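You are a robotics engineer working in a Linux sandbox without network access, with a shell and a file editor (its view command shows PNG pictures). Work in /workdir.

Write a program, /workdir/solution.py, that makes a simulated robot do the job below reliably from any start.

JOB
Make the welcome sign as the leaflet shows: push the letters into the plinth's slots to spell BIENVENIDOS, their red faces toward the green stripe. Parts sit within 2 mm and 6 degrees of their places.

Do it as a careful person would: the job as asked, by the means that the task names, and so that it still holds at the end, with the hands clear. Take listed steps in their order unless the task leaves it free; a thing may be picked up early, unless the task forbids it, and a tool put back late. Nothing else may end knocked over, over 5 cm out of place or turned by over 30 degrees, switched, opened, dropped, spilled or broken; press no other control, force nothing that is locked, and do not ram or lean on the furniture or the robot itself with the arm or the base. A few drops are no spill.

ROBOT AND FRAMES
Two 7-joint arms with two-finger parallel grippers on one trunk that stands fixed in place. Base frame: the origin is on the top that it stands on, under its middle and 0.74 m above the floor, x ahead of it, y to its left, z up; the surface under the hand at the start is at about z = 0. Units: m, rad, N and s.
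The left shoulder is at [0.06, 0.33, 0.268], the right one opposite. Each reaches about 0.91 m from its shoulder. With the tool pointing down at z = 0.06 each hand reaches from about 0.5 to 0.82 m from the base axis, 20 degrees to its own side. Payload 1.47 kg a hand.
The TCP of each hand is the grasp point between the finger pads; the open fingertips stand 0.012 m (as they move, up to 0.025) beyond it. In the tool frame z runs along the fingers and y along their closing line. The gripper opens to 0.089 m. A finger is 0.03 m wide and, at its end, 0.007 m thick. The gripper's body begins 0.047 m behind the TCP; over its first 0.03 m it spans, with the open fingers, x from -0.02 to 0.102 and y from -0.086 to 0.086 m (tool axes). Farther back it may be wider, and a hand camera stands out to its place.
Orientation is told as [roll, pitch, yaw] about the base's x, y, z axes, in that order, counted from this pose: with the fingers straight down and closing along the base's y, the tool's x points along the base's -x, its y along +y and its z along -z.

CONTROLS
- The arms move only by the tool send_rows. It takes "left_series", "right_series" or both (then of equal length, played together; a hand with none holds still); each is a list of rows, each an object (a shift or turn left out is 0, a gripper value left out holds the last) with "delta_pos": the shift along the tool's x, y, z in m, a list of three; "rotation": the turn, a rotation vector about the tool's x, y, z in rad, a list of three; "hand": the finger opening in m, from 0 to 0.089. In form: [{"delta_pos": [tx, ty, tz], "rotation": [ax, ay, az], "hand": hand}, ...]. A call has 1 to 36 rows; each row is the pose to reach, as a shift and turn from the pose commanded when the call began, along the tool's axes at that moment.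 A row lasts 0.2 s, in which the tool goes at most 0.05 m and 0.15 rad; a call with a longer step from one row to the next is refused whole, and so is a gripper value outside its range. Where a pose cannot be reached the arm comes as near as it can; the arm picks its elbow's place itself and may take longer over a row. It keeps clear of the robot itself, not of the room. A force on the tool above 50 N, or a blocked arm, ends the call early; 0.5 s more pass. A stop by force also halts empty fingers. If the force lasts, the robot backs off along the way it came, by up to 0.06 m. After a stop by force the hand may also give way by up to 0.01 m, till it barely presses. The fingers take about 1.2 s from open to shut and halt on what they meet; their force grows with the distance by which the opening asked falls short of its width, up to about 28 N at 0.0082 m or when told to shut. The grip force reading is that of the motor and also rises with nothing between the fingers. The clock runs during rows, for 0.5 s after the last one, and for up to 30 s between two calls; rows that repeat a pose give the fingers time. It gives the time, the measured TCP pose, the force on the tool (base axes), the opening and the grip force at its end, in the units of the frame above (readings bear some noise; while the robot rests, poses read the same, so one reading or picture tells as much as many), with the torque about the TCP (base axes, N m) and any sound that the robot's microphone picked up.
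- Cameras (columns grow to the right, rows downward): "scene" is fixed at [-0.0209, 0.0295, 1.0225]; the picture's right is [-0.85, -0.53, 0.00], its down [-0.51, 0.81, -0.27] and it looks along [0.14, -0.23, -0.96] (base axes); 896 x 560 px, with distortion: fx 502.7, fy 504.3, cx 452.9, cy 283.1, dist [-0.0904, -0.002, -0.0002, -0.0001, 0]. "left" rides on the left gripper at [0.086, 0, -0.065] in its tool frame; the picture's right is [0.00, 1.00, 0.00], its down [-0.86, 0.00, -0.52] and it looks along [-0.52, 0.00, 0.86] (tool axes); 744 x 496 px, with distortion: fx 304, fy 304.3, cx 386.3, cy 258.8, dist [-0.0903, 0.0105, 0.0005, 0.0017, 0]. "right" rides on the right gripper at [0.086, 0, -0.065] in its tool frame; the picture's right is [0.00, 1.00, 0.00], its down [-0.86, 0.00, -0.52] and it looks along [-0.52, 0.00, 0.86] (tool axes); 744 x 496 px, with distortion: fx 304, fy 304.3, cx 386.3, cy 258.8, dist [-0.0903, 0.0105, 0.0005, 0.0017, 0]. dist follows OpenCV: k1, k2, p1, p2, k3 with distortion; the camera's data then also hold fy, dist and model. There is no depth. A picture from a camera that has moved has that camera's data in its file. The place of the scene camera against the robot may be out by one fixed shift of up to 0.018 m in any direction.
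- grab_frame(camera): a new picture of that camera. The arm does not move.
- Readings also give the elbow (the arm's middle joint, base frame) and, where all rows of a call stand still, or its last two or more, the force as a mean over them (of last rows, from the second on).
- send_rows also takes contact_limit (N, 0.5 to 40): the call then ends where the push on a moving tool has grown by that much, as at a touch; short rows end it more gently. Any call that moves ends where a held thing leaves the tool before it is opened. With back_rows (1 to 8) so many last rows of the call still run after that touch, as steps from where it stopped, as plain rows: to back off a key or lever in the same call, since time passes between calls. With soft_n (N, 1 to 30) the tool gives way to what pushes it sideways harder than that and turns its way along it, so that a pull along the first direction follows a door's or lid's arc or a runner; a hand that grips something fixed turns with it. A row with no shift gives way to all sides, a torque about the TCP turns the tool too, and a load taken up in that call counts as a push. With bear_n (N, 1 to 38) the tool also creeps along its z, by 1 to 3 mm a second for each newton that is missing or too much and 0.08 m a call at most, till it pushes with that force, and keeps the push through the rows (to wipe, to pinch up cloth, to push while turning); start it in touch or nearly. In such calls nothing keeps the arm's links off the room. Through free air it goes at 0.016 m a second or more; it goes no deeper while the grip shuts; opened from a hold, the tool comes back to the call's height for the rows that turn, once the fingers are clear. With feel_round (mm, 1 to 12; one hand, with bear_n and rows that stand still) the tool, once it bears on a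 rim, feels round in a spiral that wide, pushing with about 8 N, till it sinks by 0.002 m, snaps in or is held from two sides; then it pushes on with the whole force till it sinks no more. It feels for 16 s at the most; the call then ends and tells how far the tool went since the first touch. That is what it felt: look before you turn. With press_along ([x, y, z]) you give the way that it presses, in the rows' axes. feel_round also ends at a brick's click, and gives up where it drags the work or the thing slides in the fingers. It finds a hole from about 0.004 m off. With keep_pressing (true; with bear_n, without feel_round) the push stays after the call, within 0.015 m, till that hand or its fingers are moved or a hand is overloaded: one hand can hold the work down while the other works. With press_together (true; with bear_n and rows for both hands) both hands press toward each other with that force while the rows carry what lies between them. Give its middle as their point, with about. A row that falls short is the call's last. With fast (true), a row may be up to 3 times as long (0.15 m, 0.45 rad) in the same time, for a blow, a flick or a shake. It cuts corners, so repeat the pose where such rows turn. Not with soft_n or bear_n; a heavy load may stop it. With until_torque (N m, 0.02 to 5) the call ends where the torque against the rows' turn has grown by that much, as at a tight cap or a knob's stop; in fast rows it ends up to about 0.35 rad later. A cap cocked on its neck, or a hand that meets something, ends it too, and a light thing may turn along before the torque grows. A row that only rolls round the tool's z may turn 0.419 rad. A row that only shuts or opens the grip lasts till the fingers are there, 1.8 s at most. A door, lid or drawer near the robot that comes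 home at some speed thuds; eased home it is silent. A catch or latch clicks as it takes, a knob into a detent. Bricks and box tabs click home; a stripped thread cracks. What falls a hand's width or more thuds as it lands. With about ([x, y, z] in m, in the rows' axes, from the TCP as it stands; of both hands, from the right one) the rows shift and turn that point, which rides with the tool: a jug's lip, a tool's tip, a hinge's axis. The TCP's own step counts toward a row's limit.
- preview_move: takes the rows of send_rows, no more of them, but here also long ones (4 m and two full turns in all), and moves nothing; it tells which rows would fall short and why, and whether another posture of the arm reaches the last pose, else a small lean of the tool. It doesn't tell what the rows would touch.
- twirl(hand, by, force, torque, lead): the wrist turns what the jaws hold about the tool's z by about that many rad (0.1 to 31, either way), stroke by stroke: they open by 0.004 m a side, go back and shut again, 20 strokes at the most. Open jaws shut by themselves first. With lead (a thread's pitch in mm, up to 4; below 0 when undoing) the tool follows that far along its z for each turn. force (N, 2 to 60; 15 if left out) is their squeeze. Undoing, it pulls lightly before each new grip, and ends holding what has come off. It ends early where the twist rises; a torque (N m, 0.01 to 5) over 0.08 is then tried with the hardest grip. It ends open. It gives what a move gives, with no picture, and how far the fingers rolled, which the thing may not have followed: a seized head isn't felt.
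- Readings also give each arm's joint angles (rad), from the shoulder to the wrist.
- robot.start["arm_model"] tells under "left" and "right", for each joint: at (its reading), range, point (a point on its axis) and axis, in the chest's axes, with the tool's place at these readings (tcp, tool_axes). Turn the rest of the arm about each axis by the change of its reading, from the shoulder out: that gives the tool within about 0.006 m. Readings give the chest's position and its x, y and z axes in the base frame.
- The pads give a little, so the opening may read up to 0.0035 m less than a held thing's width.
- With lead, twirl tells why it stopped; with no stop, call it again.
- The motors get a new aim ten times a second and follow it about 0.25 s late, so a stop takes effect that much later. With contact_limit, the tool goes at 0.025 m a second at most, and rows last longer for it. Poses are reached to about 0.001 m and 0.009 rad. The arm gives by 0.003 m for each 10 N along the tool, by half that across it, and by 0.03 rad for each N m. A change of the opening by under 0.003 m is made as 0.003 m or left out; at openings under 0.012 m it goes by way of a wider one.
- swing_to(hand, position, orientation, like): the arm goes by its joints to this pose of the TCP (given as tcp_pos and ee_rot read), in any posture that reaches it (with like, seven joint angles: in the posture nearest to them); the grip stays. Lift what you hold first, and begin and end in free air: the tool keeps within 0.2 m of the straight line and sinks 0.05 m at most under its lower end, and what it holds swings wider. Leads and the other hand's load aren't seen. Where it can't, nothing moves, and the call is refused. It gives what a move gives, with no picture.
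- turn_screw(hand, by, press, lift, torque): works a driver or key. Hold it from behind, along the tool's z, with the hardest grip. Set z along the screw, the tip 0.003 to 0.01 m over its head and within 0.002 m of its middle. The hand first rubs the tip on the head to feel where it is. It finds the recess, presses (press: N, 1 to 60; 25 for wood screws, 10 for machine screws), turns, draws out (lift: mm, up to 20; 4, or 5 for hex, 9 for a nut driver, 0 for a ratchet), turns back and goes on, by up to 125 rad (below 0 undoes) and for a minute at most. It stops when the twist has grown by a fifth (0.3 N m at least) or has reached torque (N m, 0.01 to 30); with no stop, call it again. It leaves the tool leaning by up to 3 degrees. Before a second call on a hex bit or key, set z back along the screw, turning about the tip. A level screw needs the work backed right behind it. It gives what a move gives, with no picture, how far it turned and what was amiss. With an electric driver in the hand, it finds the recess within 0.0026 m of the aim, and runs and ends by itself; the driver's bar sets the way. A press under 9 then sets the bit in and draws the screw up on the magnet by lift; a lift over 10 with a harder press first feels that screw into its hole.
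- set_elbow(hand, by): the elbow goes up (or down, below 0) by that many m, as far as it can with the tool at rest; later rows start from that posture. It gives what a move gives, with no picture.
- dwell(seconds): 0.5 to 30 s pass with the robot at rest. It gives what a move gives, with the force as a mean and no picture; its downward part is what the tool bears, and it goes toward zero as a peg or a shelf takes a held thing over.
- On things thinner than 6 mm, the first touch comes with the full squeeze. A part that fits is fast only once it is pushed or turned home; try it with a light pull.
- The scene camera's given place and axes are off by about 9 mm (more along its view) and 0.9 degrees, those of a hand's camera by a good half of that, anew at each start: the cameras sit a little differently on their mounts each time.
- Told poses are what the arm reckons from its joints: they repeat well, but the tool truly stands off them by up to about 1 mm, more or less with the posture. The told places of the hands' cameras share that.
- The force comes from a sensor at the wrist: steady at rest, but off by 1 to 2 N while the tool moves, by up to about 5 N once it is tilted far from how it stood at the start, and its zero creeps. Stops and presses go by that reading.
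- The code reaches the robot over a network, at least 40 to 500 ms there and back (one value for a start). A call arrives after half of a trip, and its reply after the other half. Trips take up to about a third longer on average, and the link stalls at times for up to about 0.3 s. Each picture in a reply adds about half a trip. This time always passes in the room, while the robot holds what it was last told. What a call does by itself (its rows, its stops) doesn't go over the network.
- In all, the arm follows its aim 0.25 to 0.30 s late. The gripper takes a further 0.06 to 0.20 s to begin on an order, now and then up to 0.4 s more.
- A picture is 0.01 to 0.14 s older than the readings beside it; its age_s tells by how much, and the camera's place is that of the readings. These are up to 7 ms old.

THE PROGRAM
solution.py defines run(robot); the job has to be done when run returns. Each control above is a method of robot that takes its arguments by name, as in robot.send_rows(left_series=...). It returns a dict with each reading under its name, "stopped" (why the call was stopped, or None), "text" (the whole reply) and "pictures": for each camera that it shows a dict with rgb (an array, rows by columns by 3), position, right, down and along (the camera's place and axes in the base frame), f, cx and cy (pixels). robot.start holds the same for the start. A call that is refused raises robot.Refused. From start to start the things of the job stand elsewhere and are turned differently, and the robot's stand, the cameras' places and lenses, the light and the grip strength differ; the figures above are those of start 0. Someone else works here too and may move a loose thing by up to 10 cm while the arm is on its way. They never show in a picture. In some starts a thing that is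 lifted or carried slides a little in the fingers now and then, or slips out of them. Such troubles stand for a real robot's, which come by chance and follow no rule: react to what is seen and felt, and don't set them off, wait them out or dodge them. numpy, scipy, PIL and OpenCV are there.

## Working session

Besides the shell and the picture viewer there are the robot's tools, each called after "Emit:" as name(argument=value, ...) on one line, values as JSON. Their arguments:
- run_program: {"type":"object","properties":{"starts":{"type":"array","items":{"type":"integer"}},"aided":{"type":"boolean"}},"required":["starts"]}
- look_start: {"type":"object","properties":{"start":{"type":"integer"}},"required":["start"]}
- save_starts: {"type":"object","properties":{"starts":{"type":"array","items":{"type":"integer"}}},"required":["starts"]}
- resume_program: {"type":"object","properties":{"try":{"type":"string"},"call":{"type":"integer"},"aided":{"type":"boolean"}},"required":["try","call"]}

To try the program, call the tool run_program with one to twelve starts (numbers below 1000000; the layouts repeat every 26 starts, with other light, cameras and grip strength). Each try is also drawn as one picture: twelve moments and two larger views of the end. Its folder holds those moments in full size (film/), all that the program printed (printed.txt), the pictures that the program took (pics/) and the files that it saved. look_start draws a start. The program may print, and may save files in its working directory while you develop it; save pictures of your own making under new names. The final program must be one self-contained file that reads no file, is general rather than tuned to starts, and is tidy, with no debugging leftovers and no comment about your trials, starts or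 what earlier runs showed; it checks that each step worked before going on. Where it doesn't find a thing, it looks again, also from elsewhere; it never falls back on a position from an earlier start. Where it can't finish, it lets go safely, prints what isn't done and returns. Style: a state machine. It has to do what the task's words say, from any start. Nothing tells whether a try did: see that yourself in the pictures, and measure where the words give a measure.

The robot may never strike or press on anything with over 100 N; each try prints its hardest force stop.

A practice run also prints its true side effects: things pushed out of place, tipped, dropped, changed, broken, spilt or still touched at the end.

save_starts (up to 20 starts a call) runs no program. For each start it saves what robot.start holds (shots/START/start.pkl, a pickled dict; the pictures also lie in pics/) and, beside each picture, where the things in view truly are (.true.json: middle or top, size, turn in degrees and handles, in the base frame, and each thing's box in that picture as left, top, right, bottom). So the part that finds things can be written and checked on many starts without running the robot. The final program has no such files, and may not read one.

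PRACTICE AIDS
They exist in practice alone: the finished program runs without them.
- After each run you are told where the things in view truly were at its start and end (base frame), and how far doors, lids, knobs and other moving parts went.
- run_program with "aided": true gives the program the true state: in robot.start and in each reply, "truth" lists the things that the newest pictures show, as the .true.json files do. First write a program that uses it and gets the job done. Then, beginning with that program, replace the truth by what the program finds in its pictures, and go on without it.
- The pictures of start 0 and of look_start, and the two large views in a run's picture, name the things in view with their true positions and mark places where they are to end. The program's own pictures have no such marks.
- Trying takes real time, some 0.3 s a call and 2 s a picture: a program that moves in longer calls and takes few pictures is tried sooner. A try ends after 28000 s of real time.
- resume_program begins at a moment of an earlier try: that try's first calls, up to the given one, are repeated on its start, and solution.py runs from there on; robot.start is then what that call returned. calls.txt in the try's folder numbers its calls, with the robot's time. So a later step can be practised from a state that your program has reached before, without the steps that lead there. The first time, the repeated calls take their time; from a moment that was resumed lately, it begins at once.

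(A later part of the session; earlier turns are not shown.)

```bash
cd /workdir/dev; cat src/d_vision.py src/e_plinth.py src/f1_letters.py src/f2_racks.py
```

```text
# ---------------------------------------------------------------------------------------------
# Pictures and edge fitting
# ---------------------------------------------------------------------------------------------

def told_camera(data):
    axes = np.column_stack((data["right"], data["down"], data["along"]))
    return pose(data["position"], Rotation.from_matrix(axes).as_rotvec())


def sample(image, pixels):
    """An image's values at these pixels; zero outside of it."""
    flat = pixels.reshape(-1, 2).astype(np.float32)
    padded = np.vstack((flat, np.zeros((-len(flat) % 256, 2), np.float32))).reshape(-1, 256, 2)
    found = cv2.remap(image, padded, None, cv2.INTER_LINEAR).reshape(-1, *image.shape[2:])
    return found[:len(flat)].reshape(pixels.shape[:-1] + image.shape[2:])


class Picture:
    """A hand camera's picture, balanced to a white bench.  mount is the camera's pose in the tool's frame."""

    def __init__(self, data, tool, mount):
        self.tool, self.mount = tool, mount
        self.focal = np.array([data["f"], data.get("fy", data["f"])])
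        self.centre = np.array([data["cx"], data["cy"]])
        self.distortion = np.array(data.get("dist", np.zeros(5)), float)
        rgb = np.asarray(data["rgb"], np.float32)
        self.size = np.array(rgb.shape[1::-1])
        some = rgb[::6, ::6].reshape(-1, 3)
        bright = some[(some[:, 2] >= np.percentile(some[:, 2], 80)) & (some.max(axis=1) < 253)]
        self.rgb = rgb / np.maximum(np.median(bright if len(bright) else some, axis=0), 1)

    @property
    def frame(self):
        return self.tool @ self.mount

    def pixels(self, points):
        """Where points, given in the camera's frame, show in the picture; far outside if they do not."""
        depth = np.maximum(points[..., 2], 1e-3)
        x, y = points[..., 0] / depth, points[..., 1] / depth
        square = np.minimum(x * x + y * y, 3.0)
        k1, k2, p1, p2, k3 = self.distortion
        scale = 1 + square * (k1 + square * (k2 + square * k3))
        inside = square < 3.0
        u = x * scale + inside * (2 * p1 * x * y + p2 * (square + 2 * x * x))
        v = y * scale + inside * (2 * p2 * x * y + p1 * (square + 2 * y * y))
        return np.clip(np.stack((u, v), axis=-1) * self.focal + self.centre, -2e4, 2e4)

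    def project(self, points):
        return self.pixels(apply(inverse(self.frame), points))

    def shows(self, pixels, border=2):
        return ((pixels > border) & (pixels < self.size - 1 - border)).all(axis=-1)

    def rays(self, pixels):
        """The directions, in the base frame, in which these pixels look."""
        matrix = np.array([[self.focal[0], 0, self.centre[0]], [0, self.focal[1], self.centre[1]], [0, 0, 1]])
        flat = cv2.undistortPoints(np.array(pixels, float).reshape(-1, 1, 2), matrix, self.distortion)[:, 0]
        return unit(np.column_stack((flat, np.ones(len(flat)))) @ self.frame[:3, :3].T)

    def colours_at(self, points):
        return sample(self.rgb, self.project(points))


def is_tan(rgb):
    r, g, b = np.moveaxis(rgb, -1, 0)
    return (r > 0.22) & (g > 0.66 * r) & (g < 0.98 * r) & (b < 0.68 * r)


def is_dark(rgb):
    return rgb.max(axis=-1) < 0.45


def is_brown(rgb):
    r, g, b = np.moveaxis(rgb, -1, 0)
    return (r < 0.3) & (g > 0.45 * r) & (g < r + 0.01) & (b < 0.84 * r + 0.01)


def is_green(rgb):
    r, g, b = np.moveaxis(rgb, -1, 0)
    return (g > 1.2 * r + 0.02) & (g > 1.1 * b)


def redness(rgb):
    """About 0 for grey, tan and dark brown, about 1 for the letters' red."""
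    r, g, b = np.moveaxis(rgb, -1, 0)
    return (r - 1.3 * g) / (0.55 * r + 0.03)


def is_red(rgb):
    return (redness(rgb) > 0.5) & (rgb[..., 0] > 0.12)


# Points on a thing's edges, in its own frame: where they are, the way along the edge, the way across
# it from the marked side to the other, and the weights of red, green and blue that fall across it.
Edges = namedtuple("Edges", "points along across weights")
RED_CHANNEL = (1, 0, 0)
WARMTH = (1, 0, -1)


def line_edges(corners, weights, spacing, trim=0.001):
    """Edges along a counter-clockwise outline in the plane z = 0, marked on its inside."""
    corners = np.array(corners, float)
    points, along = [], []
    for start, end in zip(corners, np.roll(corners, -1, axis=0)):
        length = np.linalg.norm(end - start) - 2 * trim
        count = int(np.ceil(length / spacing))
        for share in (np.arange(count) + 0.5) / max(count, 1):
            points.append((*(start + unit(end - start) * (trim + share * length)), 0))
            along.append((*unit(end - start), 0))
    return Edges(np.array(points), np.array(along), np.cross(along, UP), np.tile(weights, (len(points), 1)))


def join_edges(parts):
    return Edges(*(np.concatenate(columns) for columns in zip(*parts)))


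def rectangle(x, y, length, width):
    return [(x + a * length / 2, y + b * width / 2) for a, b in ((-1, -1), (1, -1), (1, 1), (-1, 1))]


Matches = namedtuple("Matches", "points pixels normals")


def match_edges(picture, seen_from, edges, reach, marked):
    """Finds a thing's edges within reach pixels of where they are expected.

    seen_from is the thing's pose in the camera's frame; marked tells the colour on the marked side.
    """
    pixels, ahead, outside = (picture.pixels(apply(seen_from, edges.points + 1e-4 * way))
                              for way in (0, edges.along, edges.across))
    tangents = unit(ahead - pixels)
    normals = tangents[:, ::-1] * (1, -1)
    normals *= np.sign(dot(normals, outside - pixels))[:, None]
    keep = picture.shows(pixels, reach + 4)
    if not keep.any():
        return Matches(np.zeros((0, 3)), np.zeros((0, 2)), np.zeros((0, 2)))
    pixels, tangents, normals = pixels[keep], tangents[keep], normals[keep]
    offsets = np.arange(-reach - 3, reach + 3.01, 0.5)
    lines = pixels[:, None] + offsets[:, None] * normals[:, None]
    profiles = sum(sample(picture.rgb, lines + side * tangents[:, None]) for side in (-0.8, 0, 0.8)) / 3
    values = dot(profiles, edges.weights[keep][:, None])
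    falls = cv2.GaussianBlur(values[:, :-2] - values[:, 2:], (7, 1), 1.2)
    rows = np.arange(len(falls))
    favoured = falls * (1 - 0.4 * (offsets[1:-1] / (reach + 1)) ** 2)
    peak = favoured[:, 5:-5].argmax(axis=1) + 5
    peak = peak + (falls[rows, peak + 1] > falls[rows, peak]) - (falls[rows, peak - 1] > falls[rows, peak])
    before, top, after = (falls[rows, peak + step] for step in (-1, 0, 1))
    shift = offsets[peak + 1] + 0.25 * (before - after) / np.minimum(before - 2 * top + after, -1e-9)
    good = (top >= before) & (top >= after) & (top > 0.02) & marked(profiles[rows, peak - 3])
    return Matches(edges.points[keep][good], (pixels + shift[:, None] * normals)[good], normals[good])


def misses(picture, seen_from, matches):
    return dot(picture.pixels(apply(seen_from, matches.points)) - matches.pixels, matches.normals)


Sighting = namedtuple("Sighting", "picture edges marked")


def fit(sightings, poses_for, spreads, reaches):
    """The unknowns that best lay the edges of each sighting onto its picture.

    poses_for(unknowns) gives the pose of each sighted thing in its camera's frame.  The unknowns are
    expected within their spreads of zero.  Also returns the edge points that agree, for each sighting.
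    """
    spreads = np.array(spreads, float)
    scaled = np.zeros(len(spreads))
    for reach in reaches:
        matched = [match_edges(s.picture, seen_from, s.edges, reach, s.marked)
                   for s, seen_from in zip(sightings, poses_for(scaled * spreads))]

        def errors(values):
            return np.concatenate([misses(s.picture, seen_from, matches) for s, seen_from, matches
                                   in zip(sightings, poses_for(values * spreads), matched)])

        now = errors(scaled)
        slopes = np.column_stack([(errors(scaled + step) - now) / 1e-3 for step in 1e-3 * np.eye(len(scaled))])
        for width in np.geomspace(reach, max(reach / 5, 0.5), 6):
            weights = 1 / (1 + (now / width) ** 2) ** 2
            normal = slopes.T @ (weights[:, None] * slopes) + np.eye(len(scaled))
            scaled = scaled - np.linalg.solve(normal, slopes.T @ (weights * now) + scaled)
            now = errors(scaled)
    agreeing = [matches.points[abs(misses(s.picture, seen_from, matches)) < 0.8]
                for s, seen_from, matches in zip(sightings, poses_for(scaled * spreads), matched)]
    return scaled * spreads, agreeing


def nudge(values):
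    return pose(values[:3], values[3:6])


def slid(frame, values):
    """The frame, shifted along its x and y and turned about its z."""
    return frame @ pose((values[0], values[1], 0), (0, 0, values[2]))


# ---------------------------------------------------------------------------------------------
# The plinth.  Its frame lies in the middle of its top, x in reading direction, y away from the stripe.
# ---------------------------------------------------------------------------------------------

WORD = "BIENVENIDOS"
PLINTH_LENGTH, PLINTH_WIDTH, PLINTH_HEIGHT = 0.445, 0.09, 0.038
SLOT_X = np.array([-186.7, -153.2, -121.3, -81.7, -38.6, 1.8, 41.4, 76.1, 109.3, 148.7, 187.5]) / 1000
SLOT_LENGTH, SLOT_WIDTH = 0.014, 0.009
STRIPE_Y, STRIPE_LENGTH, STRIPE_WIDTH = -0.034, 0.405, 0.0058
ARM_ERROR = (0.0005,) * 3 + (0.0012,) * 3
FINGER_WIDTH, FINGER_THICKNESS = 0.03, 0.007
FINGERTIP = 0.0233              # beyond the TCP, with the fingers half open
MOUNT_ERROR = (0.006,) * 3 + (0.012,) * 3


def plinth_edges(filled=0):
    """The edges on the plinth's top, without the first slots if these are filled."""
    outline = line_edges(rectangle(0, 0, PLINTH_LENGTH, PLINTH_WIDTH), WARMTH, 0.005, 0.008)
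    stripe = rectangle(0, STRIPE_Y, STRIPE_LENGTH, STRIPE_WIDTH)
    slots = [rectangle(x, 0, SLOT_LENGTH, SLOT_WIDTH) for x in SLOT_X[filled:]]
    return join_edges([outline, line_edges(stripe[::-1], RED_CHANNEL, 0.005, 0.0015)]
                      + [line_edges(slot[::-1], RED_CHANNEL, 0.0025, 0.0015) for slot in slots])


def plinth_likeness(pictures, plinths, filled):
    """How well the pictures bear out each of these poses of the plinth, and how much of it they show."""
    run = np.arange(-0.2, 0.201, 0.008)
    lengthwise = [(x, y) for x in np.linspace(-0.219, 0.219, 56) for y in (-0.022, 0.02, 0.04)]
    between = [(x + side * 0.011, 0) for x in SLOT_X[filled:] for side in (-1, 1)]
    beyond = [(x, y) for x in (-0.226, 0.226) for y in np.linspace(-0.04, 0.04, 9)]
    holes = [(x + side * 0.004, 0) for x in SLOT_X[filled:] for side in (-1, 1)]
    groups = ((lengthwise + between, is_tan, 1), ([(x, STRIPE_Y) for x in run], is_green, 3),
              (beyond, is_tan, -3), ([(x, -0.05) for x in run], is_tan, -1))
    total = np.zeros(len(plinths))
    for picture in pictures:
        def colours(flat):
            points = np.column_stack((np.reshape(flat, (-1, 2)), np.zeros((len(flat), 1)), np.ones(len(flat))))
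            return picture.colours_at(np.einsum("nij,kj->nki", plinths[:, :3], points))

        for flat, test, weight in groups:
            total += weight * test(colours(flat)).sum(axis=1)
        if holes:
            rims = colours(between)
            total += 3 * (is_tan(rims) & (colours(holes)[..., 0] < 0.75 * rims[..., 0])).sum(axis=1)
    return total


def guess_plinth(pictures, filled=0):
    """The plinth's pose to within a few mm, from its green stripe; None if the pictures do not show it."""
    step = 0.002
    grid = lattice(np.arange(0, 0.6, step), np.arange(-0.75, 0.55, step), [PLINTH_HEIGHT])[:, :, 0]
    guesses = []
    for picture in pictures:
        green = is_green(picture.colours_at(grid)).astype(np.uint8)
        count, labels = cv2.connectedComponents(cv2.dilate(green, np.ones((3, 3))))
        sizes = np.bincount(labels[green > 0], minlength=count)
        for label in np.argsort(-sizes)[:5]:
            points = grid[(labels == label) & (green > 0)]
            if len(points) < 40:
                continue
            middle = points.mean(axis=0)
            spread, axes = np.linalg.svd(points - middle, full_matrices=False)[1:]
            if spread[1] / np.sqrt(len(points)) > 0.004 or spread[0] < 4 * spread[1]:
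                continue
            for sense in (1, -1):
                line = pose(middle, np.arctan2(sense * axes[0, 1], sense * axes[0, 0]) * UP)
                guesses += [line @ pose((x, -STRIPE_Y, 0)) for x in np.arange(-0.2, 0.2, step)]
    if not guesses:
        return None
    scores = plinth_likeness(pictures, np.array(guesses), filled)
    return guesses[scores.argmax()] if scores.max() > 120 else None


def fit_plinth(picture, plinth, filled):
    """The plinth's pose as this picture shows it near the given one; None unless its edges bear that out."""
    def poses_for(values):
        return [inverse(picture.frame @ nudge(values[3:])) @ slid(plinth, values)]

    sighting = Sighting(picture, plinth_edges(filled), is_tan)
    values, (agreeing,) = fit([sighting], poses_for, (0.02, 0.02, 0.05) + ARM_ERROR, (6, 3, 2))
    crosswise = (abs(abs(agreeing[:, 0]) - PLINTH_LENGTH / 2) < 1e-4) | (abs(agreeing[:, 1]) < 0.004)
    NOTE("fit_plinth", len(agreeing), crosswise.sum(), values[:3])
    return slid(plinth, values) if len(agreeing) > 50 and crosswise.sum() > 8 else None


def fingertip_edges(gap):
    """The outer edges and the ends of the half-open fingertips on the camera's side, in the tool's frame."""
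    outer = gap / 2 + FINGER_THICKNESS
    rows = []
    for side in (-1, 1):
        rows += [((side * outer, FINGERTIP - back), (0, 1), (side, 0)) for back in np.linspace(0.001, 0.011, 11)]
        rows += [((side * (outer - inward), FINGERTIP), (1, 0), (0, 1)) for inward in np.linspace(0.001, 0.004, 7)]
    points, along, across = (np.insert(np.array(column, float), 0, 0, axis=1) for column in zip(*rows))
    return Edges(points + (FINGER_WIDTH / 2, 0, 0), along, across, np.tile(-np.array(RED_CHANNEL), (len(rows), 1)))


def guess_mount(pictures, gap):
    """The camera's mount to within a few mm, from where the pictures show the dark fingertips."""
    edges = fingertip_edges(gap)
    shifts = lattice(*[np.arange(-0.021, 0.022, 0.0015)] * 3).reshape(-1, 1, 3)
    contrast = np.zeros(len(shifts))
    for picture in pictures:
        for side in (-1, 1):
            points = apply(picture.tool, edges.points + side * 0.001 * edges.across - shifts)
            contrast -= side * is_dark(picture.colours_at(points)).sum(axis=1)
    return shifted(pictures[0].mount, shifts[contrast >= contrast.max() - 1].mean(axis=(0, 1)))


def calibrate(pictures, gap, filled):
    """A hand camera's mount and the plinth's pose, from pictures of the plinth and the fingertips.

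    The pictures are taken from several sides.  Returns None unless each of them bears the result out.
    """
    sightings = ([Sighting(picture, plinth_edges(filled), is_tan) for picture in pictures]
                 + [Sighting(picture, fingertip_edges(gap), is_dark) for picture in pictures])

    def attempt(mount):
        for picture in pictures:
            picture.mount = mount
        guess = guess_plinth(pictures, filled)
        if guess is None:
            return 0, None, None

        def poses_for(values):
            placed, camera = raised(slid(guess, values), values[3]), mount @ nudge(values[4:])
            return ([inverse(picture.tool @ camera @ nudge(values[10 + 6 * k:])) @ placed
                     for k, picture in enumerate(pictures)] + [inverse(camera)] * len(pictures))

        spreads = (0.02, 0.02, 0.05, 0.001) + MOUNT_ERROR + ARM_ERROR * len(pictures)
        values, agreeing = fit(sightings, poses_for, spreads, (10, 7, 4, 2, 2))
        return min(map(len, agreeing[:len(pictures)])), mount @ nudge(values[4:]), slid(guess, values)

    rough, tips = guess_mount(pictures, gap), pose((FINGER_WIDTH / 2, 0, FINGERTIP))
    tilts = lattice((0, -0.025, 0.025), (0, -0.025, 0.025), [0]).reshape(-1, 3)
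    support, *result = max((attempt(tips @ pose(turn=tilt) @ inverse(tips) @ rough) for tilt in tilts),
                           key=lambda tried: tried[0])
    NOTE("calibrate", support)
    return result if support > 160 else None


# ---------------------------------------------------------------------------------------------
# The letters.  A letter's frame lies under the middle of its foot bar, x in reading direction,
# y away from the red face, z up.
# ---------------------------------------------------------------------------------------------

THICKNESS, LETTER_HEIGHT = 0.009, 0.061
TAB_WIDTH, TAB_LENGTH = 0.014, 0.012
LETTER_MIDDLE = np.array([0, 0, (LETTER_HEIGHT - TAB_LENGTH) / 2])
FOOT_GAP = 0.0005               # between a seated letter's foot bar and the top it stands in
RED = (1, -1, 0)

# The red faces in mm, as x, z, x, z, ...: the outline counter-clockwise, then the holes clockwise.
FACES = {
    "B": [(-17.4, 0, 17.4, 0, 17.4, 5, 8.5, 5, 13.5, 8, 16.5, 13, 17.4, 19, 17, 26, 15.5, 30.5, 12, 34, 15, 37.5,
           16.3, 43, 16.3, 51, 14.5, 56, 10.5, 59.7, 4, 61, -17.4, 61),
          (-3.6, 28.5, 0, 28.5, 3, 26.5, 3.6, 22, 3, 18, 0, 16, -3.6, 16),
          (-3.6, 49.8, 0, 49.8, 2.6, 47.5, 2.6, 41, 0, 39, -3.6, 39)],
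    "D": [(-17.2, 0, 17.2, 0, 17.2, 5, 8.5, 5, 13.5, 9, 16.3, 15, 17.2, 22, 17.2, 44, 16, 52, 13, 57, 8.5, 60,
           3, 61, -17.2, 61),
          (-3.3, 50.3, 0, 50.3, 2.5, 48.5, 3.3, 45, 3.3, 21, 2.5, 17.5, 0, 15.7, -3.3, 15.7)],
    "E": [(-15.9, 0, 15.9, 0, 15.9, 15.5, -2, 15.5, -2, 28, 8.5, 28, 8.5, 39, -2, 39, -2, 50.3, 15, 50.3, 15, 61,
           -15.9, 61)],
    "I": [(-11, 0, 11, 0, 11, 5, 6.9, 5, 6.9, 61, -6.9, 61, -6.9, 5, -11, 5)],
    "N": [(-18.6, 0, 18.6, 0, 18.6, 61, 4.7, 61, 4.7, 30, -3.7, 61, -18.6, 61), (-5, 35, 3.5, 5, -5, 5)],
    "O": [(-17.2, 0, 17.2, 0, 17.2, 5, 8.5, 5, 13.5, 9, 16.3, 15, 17.2, 22, 17.2, 43, 16.2, 51, 13, 57, 7.5, 60.3,
           0, 61.3, -7.5, 60.3, -13, 57, -16.2, 51, -17.2, 43, -17.2, 22, -16.3, 15, -13.5, 9, -8.5, 5, -17.2, 5),
          (-3.5, 47, -1.8, 50.3, 1.8, 50.3, 3.5, 47, 3.5, 18, 1.8, 15, -1.8, 15, -3.5, 18)],
    "S": [(-16.6, 0, 16.6, 0, 16.6, 5, 8.5, 5, 13, 8.5, 15.7, 13, 16.6, 19, 15.5, 26, 11.5, 32, 5, 37.5, -1, 42,
           -3, 46, -2.5, 49.5, 0, 50.8, 2.3, 49, 3, 43.5, 15.8, 43.5, 15.3, 51, 12.5, 57, 7, 60.3, 0, 61.3,
           -7, 60.3, -12.5, 57, -15.8, 51.5, -16.6, 46, -15, 39.5, -11, 34, -4, 28.7, 1.5, 24, 3.2, 19.5, 2.5, 16.5,
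           0, 15, -2.7, 16.5, -3.5, 22.8, -16.3, 22.8, -16, 15, -13.5, 9, -8.5, 5, -16.6, 5)],
    "V": [(-19.4, 0, 19.4, 0, 19.4, 5, 7.8, 5, 19.4, 61, 5.3, 61, 0.3, 26, -4.9, 61, -19.4, 61, -7.8, 5, -19.4, 5)]}
TAB = np.array([(-7, 0), (-7, -10.5), (-5.5, -12), (5.5, -12), (7, -10.5), (7, 0)]) / 1000
FACE_GRID = np.array([(x, z) for x in np.arange(-0.022, 0.0221, 0.002) for z in np.arange(-0.003, 0.0651, 0.002)])
FRONT, BACK = -1, 1


def on_side(flat, side):
    """Points given by their x and z, on the front (red) or back (tan) side of a letter."""
    return np.insert(np.asarray(flat, float), 1, side * THICKNESS / 2, axis=-1)


class Glyph:
    """The shape of one kind of letter."""

    def __init__(self, name):
        self.name = name
        self.loops = [np.reshape(loop, (-1, 2)) / 1000 for loop in FACES[name]]
        self.half_width = self.loops[0][:, 0].max()
        self.rim = np.vstack((self.loops[0], TAB))
        self.corners = np.vstack([on_side(self.rim, side) for side in (FRONT, BACK)])
        self.cover = np.clip(0.5 + self.depth_inside(FACE_GRID) / 0.002, 0, 1)

    def depth_inside(self, flat):
        """How far each point lies inside of the red face's outline."""
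        depths = np.array([[cv2.pointPolygonTest(loop.astype(np.float32) * 1000, tuple(point * 1000), True)
                            for point in flat] for loop in self.loops]) / 1000
        depths[1:] *= -1
        return depths.min(axis=0)


GLYPHS = {name: Glyph(name) for name in FACES}


def face_likeness(picture, places, glyphs, side=FRONT):
    """How like each glyph (columns) the picture is at each place of a letter (rows), from -1 to 1."""
    points = on_side(FACE_GRID, side) @ places[:, :3, :3].transpose(0, 2, 1) + places[:, None, :3, 3]
    rgb = picture.colours_at(points)
    paint = (rgb @ RED) * is_red(rgb) if side == FRONT else (rgb @ WARMTH) * is_tan(rgb)
    paint = np.clip(paint / np.maximum(0.7 * np.percentile(paint, 80, axis=1, keepdims=True), 0.06), 0, 1)
    covers = np.array([glyph.cover for glyph in glyphs])
    return unit(paint - paint.mean(axis=1, keepdims=True)) @ unit(covers - covers.mean(axis=1, keepdims=True)).T


def facing(picture, places, side=FRONT):
    """The cosine of the angle at which the camera sees that side of a letter at each place."""
    middles = places[..., :3, 3] + places[..., :3, 2] * LETTER_HEIGHT / 2
    return side * dot(unit(picture.frame[:3, 3] - middles), places[..., :3, 1])


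# ---------------------------------------------------------------------------------------------
# The racks.  A rack's frame lies in the middle of its top, with its slots along x.
# ---------------------------------------------------------------------------------------------

RACK_LENGTH, RACK_WIDTH, RACK_HEIGHT = 0.115, 0.164, 0.018
RACK_SLOTS = [(x, y) for x in (-0.03, 0.03) for y in (-0.06, 0, 0.06)]
HALF_TURN = pose(turn=np.pi * UP)


def is_rack_grey(rgb):
    r, g, b = np.moveaxis(rgb, -1, 0)
    return (b > 0.92 * r) & (b < 1.5 * r) & (g > 0.92 * r) & (g < 1.1 * b) & (b > 0.12) & (b < 0.8)


def guess_racks(picture):
    """The poses, to within a few mm, of the grey plates with red or tan letters that the picture shows."""
    step, half = 0.002, 60
    grid = lattice(np.arange(-0.15, 0.65, step), np.arange(-0.85, 0.6, step), [RACK_HEIGHT])[:, :, 0]
    rgb = cv2.blur(picture.colours_at(grid), (2, 2))
    shade = rgb[..., 2] / np.maximum(cv2.morphologyEx(rgb[..., 2], cv2.MORPH_CLOSE, np.ones((75, 75))), 0.3)
    grey, bench = is_rack_grey(rgb) & (shade < 0.66), shade > 0.72
    around = lattice(*[np.arange(-half, half + 1) * step] * 2)
    yaws, scores = np.radians(np.arange(0, 180, 3)), []
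    for yaw in yaws:
        local = around @ pose(turn=yaw * UP)[:2, :2]
        outside = (abs(local) - (RACK_LENGTH / 2, RACK_WIDTH / 2)).max(axis=-1)
        kernel = ((outside < 0) * 2.0 - (outside < 0.012)).astype(np.float32)
        scores.append(cv2.filter2D(grey.astype(np.float32) - bench, -1, kernel) / (outside < 0).sum())
    best, turns, found = np.max(scores, axis=0), np.argmax(scores, axis=0), []
    while best.max() > 0.45:
        index = np.unravel_index(best.argmax(), best.shape)
        distances = np.linalg.norm(grid - grid[index], axis=-1)
        if is_red(rgb[distances < 0.14]).sum() > 30:
            found.append(pose(grid[index], yaws[turns[index]] * UP))
        best[distances < 0.15] = 0
    return found


def rack_edges(picture, rack):
    """The rim of a rack's top: darker side walls show beyond it toward the camera, the bench elsewhere."""
    edges = line_edges(rectangle(0, 0, RACK_LENGTH, RACK_WIDTH), (0, 0, 1), 0.003, 0.008)
    eye = apply(inverse(rack), picture.frame[:3, 3])
    wall = dot(unit(eye - edges.points), edges.across)
    clear = (wall > 0.2) | (wall < -0.02)
    return Edges(*(column[clear] for column in edges._replace(weights=edges.weights * np.sign(wall)[:, None])))


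def fit_rack(pictures, rack, doubt):
    """A rack's pose as the pictures show it within about doubt of the given one; None unless its rim bears that out."""
    def poses_for(values):
        return [inverse(picture.frame @ nudge(values[3 + 6 * k:])) @ slid(rack, values)
                for k, picture in enumerate(pictures)]

    sightings = [Sighting(picture, rack_edges(picture, rack), is_rack_grey) for picture in pictures]
    spreads = (doubt, doubt, 4 * doubt) + ARM_ERROR * len(pictures)
    values, agreeing = fit(sightings, poses_for, spreads, (3 + round(doubt * 900), 6, 3, 2))
    NOTE("fit_rack", *map(len, agreeing), values[:3])
    return slid(rack, values) if sum(map(len, agreeing)) > 40 * len(pictures) - 10 else None


def seat(top, x, y=0.0):
    """The pose of a letter that is home in the slot at this point of a plinth's or rack's top."""
    return top @ pose((x, y, FOOT_GAP))


Reading = namedtuple("Reading", "place likeness")


def read_slot(pictures, place):
    """The pose of the letter that the pictures show in a slot, and how like each glyph it is."""
    leeway = np.array([pose((x, y, 0)) for x in (-0.0012, 0, 0.0012) for y in (-0.0008, 0, 0.0008)])
    box = [(x, 0, z) for x in (-0.02, 0.02) for z in (0, LETTER_HEIGHT)]
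    readings = []
    for turned in (place, place @ HALF_TURN):
        total, weights = np.zeros(len(GLYPHS)), 1e-9
        for picture in pictures:
            cosine = facing(picture, turned)
            if cosine > 0.15 and picture.shows(picture.project(apply(turned, box))).all():
                likeness = face_likeness(picture, turned @ leeway, GLYPHS.values()).max(axis=0)
                weight = (cosine * max(likeness.max(), 0) ** 3 / apart(picture.frame, place)[0]) ** 2
                total, weights = total + weight * likeness, weights + weight
        readings.append(Reading(turned, total / weights))
    return max(readings, key=lambda reading: reading.likeness.max())


Letter = namedtuple("Letter", "glyph place")


def spell(readings, wanted):
    """The letters that the readings give for the wanted ones, each reading used once."""
    kinds = [list(GLYPHS).index(name) for name in wanted]
    likeness = np.reshape([reading.likeness for reading in readings], (-1, len(GLYPHS)))
    fitting = likeness[:, kinds] * (likeness[:, kinds] > likeness.max(axis=1, keepdims=True) - 0.015)
    return [Letter(GLYPHS[wanted[column]], readings[row].place)
            for row, column in zip(*linear_sum_assignment(-fitting)) if fitting[row, column] > 0.7]
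```

```bash
cd /workdir/dev; cat src/f3_hold.py src/f4_loose.py src/f5_grasps.py
```

```text
# ---------------------------------------------------------------------------------------------
# A letter in the fingers.  Its hold is its pose in the tool's frame.  It is gripped from above by its
# faces, with the hand's camera ahead of it in reading direction.
# ---------------------------------------------------------------------------------------------

OPENING = 0.03
GRIP_HEIGHT = 0.051             # of the TCP over the letter's foot
SLIDE_SPREADS = np.array([0.002, 0.005, 0.1])


def usual_hold(glyph):
    """A narrow letter is gripped off its middle, so that the fingers miss the letter before it."""
    ahead = max(FINGER_WIDTH / 2 + 0.0005 - glyph.half_width, 0)
    return inverse(pose((ahead, 0, GRIP_HEIGHT), (np.pi, 0, 0)))


def slipped(hold, slide):
    """The hold after a slide between the pads: along the tool's x, along its z and about its y."""
    return pose((slide[0], 0, slide[1]), (0, slide[2], 0)) @ hold


def slide_between(before, after):
    step = after @ inverse(before)
    return np.array([step[0, 3], step[2, 3], turn_of(step)[1]])


def rim_bearings(eye, hold, glyph):
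    """The angles under which the hand's camera, at eye in the tool's frame, sees a held letter's corners."""
    x, _, z = (apply(hold, on_side(glyph.rim, 0)) - eye).T
    return np.arctan2(z, -x), np.hypot(x, z)


def outline_spread(picture, hold, glyph):
    """How far, in rad, a held letter's dark outline reaches beyond what is expected, at its top and at its foot.

    A dark background can only make that more; where no end of the outline shows, it is infinite.
    """
    eye = picture.mount[:3, 3]
    corners, distances = rim_bearings(eye, hold, glyph)
    beyond = np.arange(-0.15, 0.1, 0.0008)
    spread = np.full(2, np.inf)
    for end, (sense, corner) in enumerate(((-1, corners.argmin()), (1, corners.argmax()))):
        scan = corners[corner] + sense * beyond
        arc = eye[::2] + distances[corner] * np.column_stack((-np.cos(scan), np.sin(scan)))
        light = np.mean([picture.colours_at(apply(picture.tool, on_side(arc, side)))[:, :2]
                         for side in (-0.3, 0, 0.3)], axis=(0, 2))
        lit = np.flatnonzero(np.minimum(light[:-12], light[12:]) > 0.24)
        if len(lit) and 12 <= lit[0] < len(light) - 16:
            edge = slice(lit[0] - 12, lit[0] + 16)
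            rising = np.maximum.accumulate(light[edge])
            spread[end] = np.interp((rising[0] + rising[-1]) / 2, rising, beyond[edge])
    return spread


def estimate_hold(hold, glyph, eye, spread, touch=None):
    """The hold that explains the outline's spread and, if given, the tool's pose as the tab touched the plinth."""
    def outline(slide):
        corners = rim_bearings(eye, slipped(hold, slide), glyph)[0]
        return np.array([-corners.min(), corners.max()])

    def errors(slide):
        seen = (outline(slide) - outline(np.zeros(3)) - spread)[np.isfinite(spread)] / 0.003
        if touch is None:
            return np.concatenate((seen, slide / SLIDE_SPREADS))
        lowest = apply(touch @ slipped(hold, slide), on_side(glyph.rim, 0))[:, 2].min()
        return np.concatenate((seen, slide / SLIDE_SPREADS, [(lowest - PLINTH_HEIGHT) / 0.0004]))

    return slipped(hold, least_squares(errors, np.zeros(3), x_scale=SLIDE_SPREADS).x)


# ---------------------------------------------------------------------------------------------
# Finding a loose letter among the known things
# ---------------------------------------------------------------------------------------------

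RED_PAINT, BARE_WOOD, DARK_EDGE = range(3)
ANY_COLOUR = [RED_PAINT, BARE_WOOD, DARK_EDGE]

# A box: the pose of its middle, its half lengths, and which of the letters' colours it may show.
Box = namedtuple("Box", "frame half colours")


def box(frame, corner, opposite, colours=ANY_COLOUR):
    return Box(frame @ pose(np.add(corner, opposite) / 2), abs(np.subtract(corner, opposite)) / 2, colours)


def slab(top, length, width, depth, colours):
    return box(top, (-length / 2, -width / 2, -depth), (length / 2, width / 2, 0), colours)


def box_distance(points, boxes):
    """How far each point is from the nearest box; below zero inside of one."""
    least = np.full(points.shape[:-1], np.inf)
    for frame, half, _ in boxes:
        beyond = abs(apply(inverse(frame), points)) - half
        outside = np.linalg.norm(np.maximum(beyond, 0), axis=-1)
        least = np.minimum(least, outside + np.minimum(beyond.max(axis=-1), 0))
    return least


def letter_box(glyph, place):
    return box(place, (-glyph.half_width, -THICKNESS / 2, 0), (glyph.half_width, THICKNESS / 2, LETTER_HEIGHT))


def fixture_boxes(plinth, racks):
    slots = [seat(plinth, x) for x in SLOT_X] + [seat(rack, *spot) for rack in racks for spot in RACK_SLOTS]
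    return ([box(np.eye(4), (-3, -3, -0.01), (-0.01, 3, 0)),
             slab(plinth, PLINTH_LENGTH, PLINTH_WIDTH, 0.0005, [BARE_WOOD]),
             slab(raised(plinth, -0.0005), PLINTH_LENGTH, PLINTH_WIDTH, PLINTH_HEIGHT, [DARK_EDGE])]
            + [slab(rack, RACK_LENGTH, RACK_WIDTH, 0.0005, []) for rack in racks]
            + [slab(raised(rack, -0.0005), RACK_LENGTH, RACK_WIDTH, RACK_HEIGHT, [DARK_EDGE]) for rack in racks]
            + [slab(slot, SLOT_LENGTH, SLOT_WIDTH, 0.001, [BARE_WOOD, DARK_EDGE]) for slot in slots])


def easel_box(easel):
    face = easel.foot @ pose(turn=(LEAFLET_SLOPE, 0, 0))
    return box(face, (-easel.half_width, -0.005, -0.1), (easel.half_width, LEAFLET_LENGTH, 0.003))


def fingertip(gap):
    """How far the fingertips stand beyond the TCP: the fingers swing on links."""
    return np.sqrt(0.055 ** 2 - (gap / 2 - 0.009) ** 2) - 0.03


def gripper_boxes(tool, gap):
    tip, inner = fingertip(gap), gap / 2
    joints = ((0, 0.017, 0, FINGER_THICKNESS), (0.017, 0.037, 0, 0.011), (0.037, 0.054, 0, 0.021),
              (0.054, 0.1, -inner, 0.038))
    fingers = [box(tool, (-FINGER_WIDTH / 2, side * (inner + inside), tip - start),
                   (FINGER_WIDTH / 2, side * (inner + outside), tip - end))
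               for start, end, inside, outside in joints for side in (-1, 1)]
    return fingers + [box(tool, (-0.022, -0.05, -0.077), (0.022, 0.05, -0.047)),
                      box(tool, (-0.04, -0.055, -0.15), (0.04, 0.055, -0.077)),
                      box(tool, (0.06, -0.025, -0.11), (0.105, 0.025, -0.047))]


def cast(picture, boxes):
    """For each pixel, how far off the nearest box is and which colours it may show, with some leeway."""
    pixels = lattice(*(np.arange(0.5, size, 2) for size in picture.size)).transpose(1, 0, 2)
    rays, eye = picture.rays(pixels).T.astype(np.float32), picture.frame[:3, 3]
    depth, colours = np.full(rays.shape[1], 9, np.float32), np.zeros((rays.shape[1], 3), np.uint8)
    for frame, half, shown in boxes:
        start = apply(inverse(frame), eye)[:, None].astype(np.float32)
        slopes = 1 / (frame[:3, :3].T.astype(np.float32) @ rays + 1e-9)
        middle, spread = -start * slopes, abs(slopes) * half[:, None].astype(np.float32)
        enter, leave = (middle - spread).max(axis=0), (middle + spread).min(axis=0)
        hit = (enter > 0) & (enter < leave) & (enter < depth)
        depth[hit], colours[hit] = enter[hit], np.isin(ANY_COLOUR, shown)
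    depth = cv2.erode(depth.reshape(pixels.shape[:2]), np.ones((3, 3)))
    colours = cv2.dilate(colours.reshape(*pixels.shape[:2], 3), np.ones((5, 5)))
    return [cv2.resize(image, tuple(picture.size), interpolation=cv2.INTER_NEAREST) for image in (depth, colours)]


class Evidence:
    """What a picture tells of a letter that is not among the known boxes.

    A letter's colour speaks for it where the boxes do not explain it; any other colour speaks against it.
    """

    def __init__(self, picture, boxes, gap):
        self.picture = picture
        self.supports = [support for support in boxes if support.colours == [DARK_EDGE]]
        self.depth, expected = cast(picture, boxes + gripper_boxes(picture.tool, gap))
        rgb = cv2.GaussianBlur(picture.rgb, (0, 0), 0.6)
        light = np.maximum(rgb[..., 0], 1.3 * rgb[..., 1])
        line = (light < 0.6 * cv2.morphologyEx(light, cv2.MORPH_CLOSE, np.ones((11, 11)))) & ~is_green(rgb)
        seen = np.stack((is_red(rgb), is_tan(rgb), line | is_brown(rgb)), axis=-1)
        self.news = (seen & (expected == 0)).astype(np.float32)
        self.votes = self.news - ~seen
        self.softened = {}

    def soft_votes(self, leeway):
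        """The votes for points that may be this many pixels off, with the depth of the known things."""
        if leeway not in self.softened:
            votes = cv2.dilate(self.votes, np.ones((leeway // 2 * 2 + 1,) * 2))
            self.softened[leeway] = np.dstack((cv2.GaussianBlur(votes, (0, 0), 0.7 + leeway / 2), self.depth))
        return self.softened[leeway]

    def weigh(self, surface, places, leeway):
        """How many pixels each patch of a letter's surface would cover at each place, and their votes."""
        seen_from = (inverse(self.picture.frame) @ places).astype(np.float32)
        axes = seen_from[:, :3, :3].transpose(0, 2, 1)
        points = surface.points @ axes + seen_from[:, None, :3, 3]
        distances = np.linalg.norm(points, axis=-1)
        found = sample(self.soft_votes(leeway), self.picture.pixels(points))
        areas = -dot(surface.areas @ axes, points) / distances ** 3 * self.picture.focal.prod()
        areas *= (areas > 0) & (distances < found[..., 3] + 0.004)
        return areas, found[:, np.arange(len(surface.colours)), surface.colours]


def find_leaflet(evidences, guess):
    """The easel on whose face the pictures agree about the leaflet's red print; None if they do not."""
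    face = lattice(np.arange(-0.45, 0.45, 0.004), np.arange(0.02, LEAFLET_LENGTH, 0.004), [0]).reshape(-1, 3)
    face = apply(pose(turn=(LEAFLET_SLOPE, 0, 0)), face)
    inks = [cv2.GaussianBlur(evidence.news[..., RED_PAINT], (0, 0), 1.5) for evidence in evidences]

    def agreement(foot):
        points = apply(foot, face)
        ink = np.array([sample(image, evidence.picture.project(points)) for image, evidence in zip(inks, evidences)])
        return (ink.sum(axis=0) ** 2 - (ink ** 2).sum(axis=0)) / 2

    foot = guess
    for step, shifts, turns in ((0.008, 14, 10), (0.002, 4, 4)):
        tried = lattice([0], np.arange(-shifts, shifts + 1) * step, np.arange(-turns, turns + 1) * step * 5)
        foot = max((slid(foot, values) for values in tried.reshape(-1, 3)), key=lambda at: agreement(at).sum())
    printed = np.sort(face[agreement(foot) > 0.5, 0])
    NOTE("leaflet", len(printed), printed[[3, -4]] if len(printed) > 8 else None)
    if len(printed) < 80 or printed[-4] - printed[3] > LEAFLET_WIDTH:
        return None
    first, last = printed[[3, -4]]
    return Easel(slid(foot, ((first + last) / 2, 0, 0)), LEAFLET_WIDTH - (last - first) / 2 - 0.005)


# Patches of a letter's surface: where they are, their areas as outward vectors, their colours.
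Surface = namedtuple("Surface", "points areas colours")


def surface_of(glyph, spacing):
    flat = lattice(np.arange(-0.0195, 0.02, spacing), np.arange(spacing / 2 - TAB_LENGTH, LETTER_HEIGHT, spacing))
    flat = flat.reshape(-1, 2)
    tab = (flat[:, 1] < 0) & (abs(flat[:, 0]) < TAB_WIDTH / 2)
    flat, tab = (column[tab | (glyph.depth_inside(flat) > 0)] for column in (flat, tab))
    parts = [(on_side(flat, side), np.tile((0, side * spacing ** 2, 0), (len(flat), 1)),
              np.where(tab | (side == BACK), BARE_WOOD, RED_PAINT)) for side in (FRONT, BACK)]
    outline = np.vstack((glyph.loops[0][:1], TAB, glyph.loops[0][1:]))
    for loop in [outline] + glyph.loops[1:]:
        loop = np.vstack((loop, loop[:1]))
        run = np.append(0, np.cumsum(np.linalg.norm(np.diff(loop, axis=0), axis=1)))
        ends = np.column_stack([np.interp(np.linspace(0, run[-1], int(run[-1] / spacing)), run, axis)
                                for axis in loop.T])
        for side in (-0.5, 0.5):
            outward = on_side(np.diff(ends, axis=0)[:, ::-1] * (1, -1), 0) * THICKNESS / 2
            parts.append((on_side((ends[1:] + ends[:-1]) / 2, side), outward, np.full(len(outward), DARK_EDGE)))
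    points, areas, colours = map(np.concatenate, zip(*parts))
    return Surface(points.astype(np.float32), areas.astype(np.float32), colours)


def jiggled(places, shifts, turns):
    """Letters' poses, shifted and turned about their middles by amounts in the base frame."""
    moved = places @ pose(LETTER_MIDDLE)
    moved[..., :3, :3] = Rotation.from_rotvec(turns.reshape(-1, 3)).as_matrix().reshape(*turns.shape, 3) @ moved[..., :3, :3]
    moved[..., :3, 3] += shifts
    return moved @ pose(-LETTER_MIDDLE)


# A letter's pose, the votes for it in each picture, and the share of its surface that the pictures deny.
Find = namedtuple("Find", "place votes denied")


def settle(evidences, glyph, places, stages, rng):
    """The pose near the given ones that the evidence bears out best, by ever finer random steps.

    A stage is the leeway in pixels, the size of the steps and how many poses are followed up.
    """
    corners = glyph.corners
    for leeway, step, kept in stages:
        surface = surface_of(glyph, min(0.002 + leeway * 0.0004, 0.005))

        def merit(tried):
            points = corners @ np.swapaxes(tried[..., :3, :3], -1, -2) + tried[..., None, :3, 3]
            above = np.where(corners[:, 2] < 0, np.inf, box_distance(points, evidences[0].supports))
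            sunk = np.maximum(-np.minimum(above, points[..., 2]).min(axis=-1), 0)
            votes = sum(dot(*evidence.weigh(surface, tried.reshape(-1, 4, 4), leeway)) for evidence in evidences)
            return votes.reshape(sunk.shape) - 2e5 * len(evidences) * sunk

        places = places[np.argsort(-merit(places))[:kept]]
        for _ in range(5):
            steps = rng.normal(0, step, (2, len(places), 40, 3)) * rng.uniform(0, 1.5, (2, len(places), 40, 1))
            steps[:, :, 0] = 0
            tried = jiggled(np.repeat(places[:, None], 40, axis=1), steps[0], steps[1] / 0.02)
            places = tried[np.arange(len(tried)), merit(tried).argmax(axis=1)]
    place = places[merit(places).argmax()]
    areas, votes = np.concatenate([evidence.weigh(surface, place[None], 0) for evidence in evidences], axis=2)[:, 0]
    return Find(place, areas @ votes / len(evidences), areas[votes < -0.5].sum() / (areas.sum() + 1e-9))


ROUGH_STAGES = ((8, 0.005, 40), (4, 0.003, 16))
FINE_STAGES = ((2, 0.0015, 12), (0, 0.0008, 8), (0, 0.0004, 3))
HELD_STAGES = ((20, 0.004, 12), (10, 0.002, 8), (4, 0.001, 4), (0, 0.0005, 3), (0, 0.0002, 2))


def likely_spots(evidences, around, within):
    """The points where the pictures show most of the letters' colours unexplained, the likeliest first."""
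    span = np.arange(-within, within, 0.006)
    grid = lattice(around[0] + span, around[1] + span, (0.005, 0.024, 0.043, 0.06, 0.075)).reshape(-1, 3)
    total, seen = np.zeros(len(grid)), np.zeros(len(grid))
    for evidence in evidences:
        news = cv2.GaussianBlur(evidence.news @ np.float32((1, 1, 0.5)), (0, 0), 9)
        found = sample(np.dstack((news, evidence.depth)), evidence.picture.project(grid))
        visible = np.linalg.norm(grid - evidence.picture.frame[:3, 3], axis=1) < found[:, 1] + 0.01
        total, seen = total + np.sqrt(found[:, 0]) * visible, seen + visible
    scores, spots = total / (seen + 0.5), []
    while scores.max() > 0.12 and len(spots) < 4:
        spots.append(grid[scores.argmax()])
        scores[np.linalg.norm(grid[:, :2] - spots[-1][:2], axis=1) < 0.035] = 0
    return spots


def levelled(place):
    """A letter that seems to lie nearly flat on the bench, a rack or the plinth lies quite flat."""
    middle, normal = apply(place, LETTER_MIDDLE), place[:3, 1] * np.sign(place[2, 1])
    for level in np.array((0, RACK_HEIGHT, PLINTH_HEIGHT)) + THICKNESS / 2:
        if normal[2] > np.cos(0.1) and abs(middle[2] - level) < 0.002:
            return pose((*middle[:2], level), np.cross(normal, UP)) @ pose(-middle) @ place
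    return place


def locate(evidences, glyph, spot, rng):
    """The letter's pose near a spot: flat, upright, on its side or leaning."""
    rests = Rotation.create_group("O").as_matrix()
    yaws = Rotation.from_rotvec(np.outer(np.radians(np.arange(0, 90, 10)), UP)).as_matrix()
    turns = np.concatenate((np.tile((yaws[:, None] @ rests).reshape(-1, 3, 3), (8, 1, 1)),
                            Rotation.from_quat(rng.normal(size=(1000, 4))).as_matrix()))
    places = np.tile(np.eye(4), (len(turns), 1, 1))
    places[:, :3, :3] = turns
    places[:, :3, 3] = spot - turns @ LETTER_MIDDLE + rng.normal(0, 0.007, (len(turns), 3))
    rough = settle(evidences, glyph, places, ROUGH_STAGES + FINE_STAGES[:1], rng).place
    flips = [pose(middle, np.pi * axis) @ pose(-middle) for axis in np.eye(4, 3)
             for middle in (LETTER_MIDDLE, LETTER_HEIGHT / 2 * UP)]
    return settle(evidences, glyph, np.repeat(rough @ flips, 2, axis=0), ROUGH_STAGES[1:] + FINE_STAGES, rng)


# ---------------------------------------------------------------------------------------------
# Gripping a loose letter, handing it over and laying it down
# ---------------------------------------------------------------------------------------------

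WIDEST = 0.089
STAND_OFF = 0.12                # how far a hand stands back from a hand-over
LEAST_ROOM = 0.0037
MOST_LEAN = np.radians(48)

# The letter's pose in the tool's frame, the finger opening before and in the grip, the way in, and how good it is.
Grasp = namedtuple("Grasp", "hold opening width way worth")


def hull_points(boxes):
    """Points on the faces of some boxes."""
    points = []
    for frame, half, _ in boxes:
        grid = lattice(*(np.linspace(-1, 1, int(size / 0.005) + 2) for size in half))
        points.append(apply(frame, grid[abs(grid).max(axis=-1) == 1] * half))
    return np.vstack(points)


def frame_with(origin, y, z):
    result = pose(origin)
    result[:3, :3] = np.column_stack((np.cross(y, z), y, z))
    return result


def pinches(glyph):
    """Where a letter can be pinched: the axis, the middle and the width, in its own frame."""
    shoulders = glyph.loops[0][glyph.loops[0][:, 1] > 0.04, 0]
    return ([(0, 0.003 * UP, 2 * glyph.half_width), (0, 0.052 * UP, np.ptp(shoulders)),
             (2, LETTER_MIDDLE, LETTER_HEIGHT + TAB_LENGTH)]
            + [(1, height * UP, THICKNESS) for height in (0.008, 0.03, 0.053)])


def pinching_tools(place, axis, middle, width):
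    """Poses of the tool that pinch a letter there from above, each with how firm its bite is."""
    closing, middle, tip = place[:3, axis], apply(place, middle), fingertip(width)
    down = unit(closing * closing[2] - UP)
    shifts, depths = (-0.011, -0.006, 0, 0.006, 0.011), (0.002, 0.0035, 0.007, 0.014)
    for sense, lean, shift, depth in product((1, -1), np.radians(np.arange(-45, 46, 15)), shifts, depths):
        tool = frame_with(middle, sense * closing, down) @ pose(turn=(0, lean, 0)) @ pose((shift, 0, -tip))
        tool = shifted(tool, down * (depth + shift * np.sin(lean) - FINGER_WIDTH / 2 * abs(np.sin(lean))))
        x, _, z = apply(inverse(tool), middle)
        bite = min(FINGER_WIDTH / 2 - abs(x), tip - z)
        if bite > 0.0005:
            yield tool, 0.8 * min(bite, 0.006) - 0.1 * abs(x)


def clear_grasps(glyph, place, boxes):
    """The grasps of a loose letter with which the gripper misses the bench and the boxes."""
    usual = place @ inverse(usual_hold(glyph))
    groups = [(width, pinching_tools(place, axis, middle, width)) for axis, middle, width in pinches(glyph)]
    groups.append((THICKNESS, [(usual @ pose((-ahead, 0, 0)), 0.008 - ahead / 4) for ahead in (0, 0.004)]))
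    boxes = [near for near in boxes if box_distance(apply(place, LETTER_MIDDLE), [near]) < 0.2]
    for width, tools in groups:
        openings = [min(width + 2 * play, WIDEST) for play in (0.006, 0.003)]
        shut, *opened = (hull_points(gripper_boxes(np.eye(4), gap)) for gap in [width] + openings)

        def room(tool, points):
            points = apply(raised(tool, 0.003), points)
            return points[:, 2].min() if points[:, 2].min() < LEAST_ROOM else box_distance(points, boxes).min()

        for tool, firmness in tools:
            hold, lean = inverse(tool) @ place, np.arccos(np.clip(-tool[2, 2], -1, 1))
            too_deep = apply(hold, glyph.corners)[:, 2].min() < -0.028
            if lean > MOST_LEAN or too_deep or room(tool, shut) < LEAST_ROOM:
                continue
            for opening, points in zip(openings, opened):
                spare = room(tool, points)
                if spare > LEAST_ROOM:
                    worth = firmness + (opening - width) / 4 + min(spare, 0.008) / 2 - 0.004 * lean
                    yield Grasp(hold, opening, width, unit(tool[:3, 1] * tool[2, 1] - UP), worth)
                    break


def is_usual(hold, glyph):
    """Whether a letter that is held so can go into the plinth."""
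    off = usual_hold(glyph) @ inverse(hold)
    return abs(off[0, 3]) < 0.0055 and abs(off[2, 3]) < 0.016 and np.linalg.norm(turn_of(off)) < 0.25


def can_hand_over(hold, glyph):
    """Whether the hand's camera sees a face of a letter that is held so, and the other hand can take it as usual."""
    eye = apply(inverse(hold), CAMERA_ON_TOOL) - LETTER_MIDDLE
    if abs(hold[1, 0]) < 0.95 or abs(unit(eye)[1]) < 0.4 or apply(inverse(hold), 0.024 * UP)[2] > 0.02:
        return False
    giver = gripper_boxes(inverse(hold), 2 * glyph.half_width)
    taker = hull_points(gripper_boxes(inverse(usual_hold(glyph)), OPENING))
    return box_distance(taker, giver).min() > 0.004 and box_distance(taker, giver[-3:]).min() > 0.025


def meeting_places(giver, hold):
    """Poses of a held letter between the arms, at which each hand leans toward it from its own side."""
    giving, taking = hold[2, :3], -UP
    own = frame_with((0, 0, 0), unit(giving - taking), unit(giving + taking))
    toward = frame_with((0, 0, 0), (0, 1 if giver == "right" else -1, 0), -UP)
    for height, pitch, yaw, x in product((0.22, 0.27), (0, -0.35), (0, 0.4, -0.4), (0.25, 0.21, 0.29)):
        yield pose((x, 0, height), (0, pitch, yaw)) @ toward @ inverse(own)


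def laying_tools(glyph, hold, width, boxes):
    """Poses of the tool that set a held letter on a free part of the bench, as flat as the hand can lean."""
    pointing = hold[2, :3]
    flat = np.array([0, np.copysign(1, pointing[1]), 0])
    turn = unit(np.cross(pointing, flat)) * min(np.arccos(min(pointing @ flat, 1)), np.pi / 4)
    down = apply(pose(turn=turn), pointing)
    tool = inverse(frame_with((0, 0, 0), unit(np.cross(down, (1, 0.1, 0.1))), -down)) @ inverse(hold)
    letter = apply(tool @ hold, glyph.corners)
    points = np.vstack((letter, hull_points(gripper_boxes(tool, min(width + 0.016, WIDEST)))))
    centring = pose(-np.append(letter.mean(axis=0)[:2], points[:, 2].min()))
    spots = lattice(np.arange(0.15, 0.39, 0.02), np.arange(-0.24, 0.27, 0.02), [0]).reshape(-1, 3)
    free = np.minimum(box_distance(spots, boxes), 0.085) - 0.1 * np.linalg.norm(spots - (0.27, 0, 0), axis=1)
    for spot, yaw in product(spots[np.argsort(-free)[:24:3]], np.radians(np.arange(0, 360, 45))):
        placing = pose(spot, yaw * UP) @ centring
        if box_distance(apply(placing, points), boxes).min() > 0.012:
            yield placing @ tool
```

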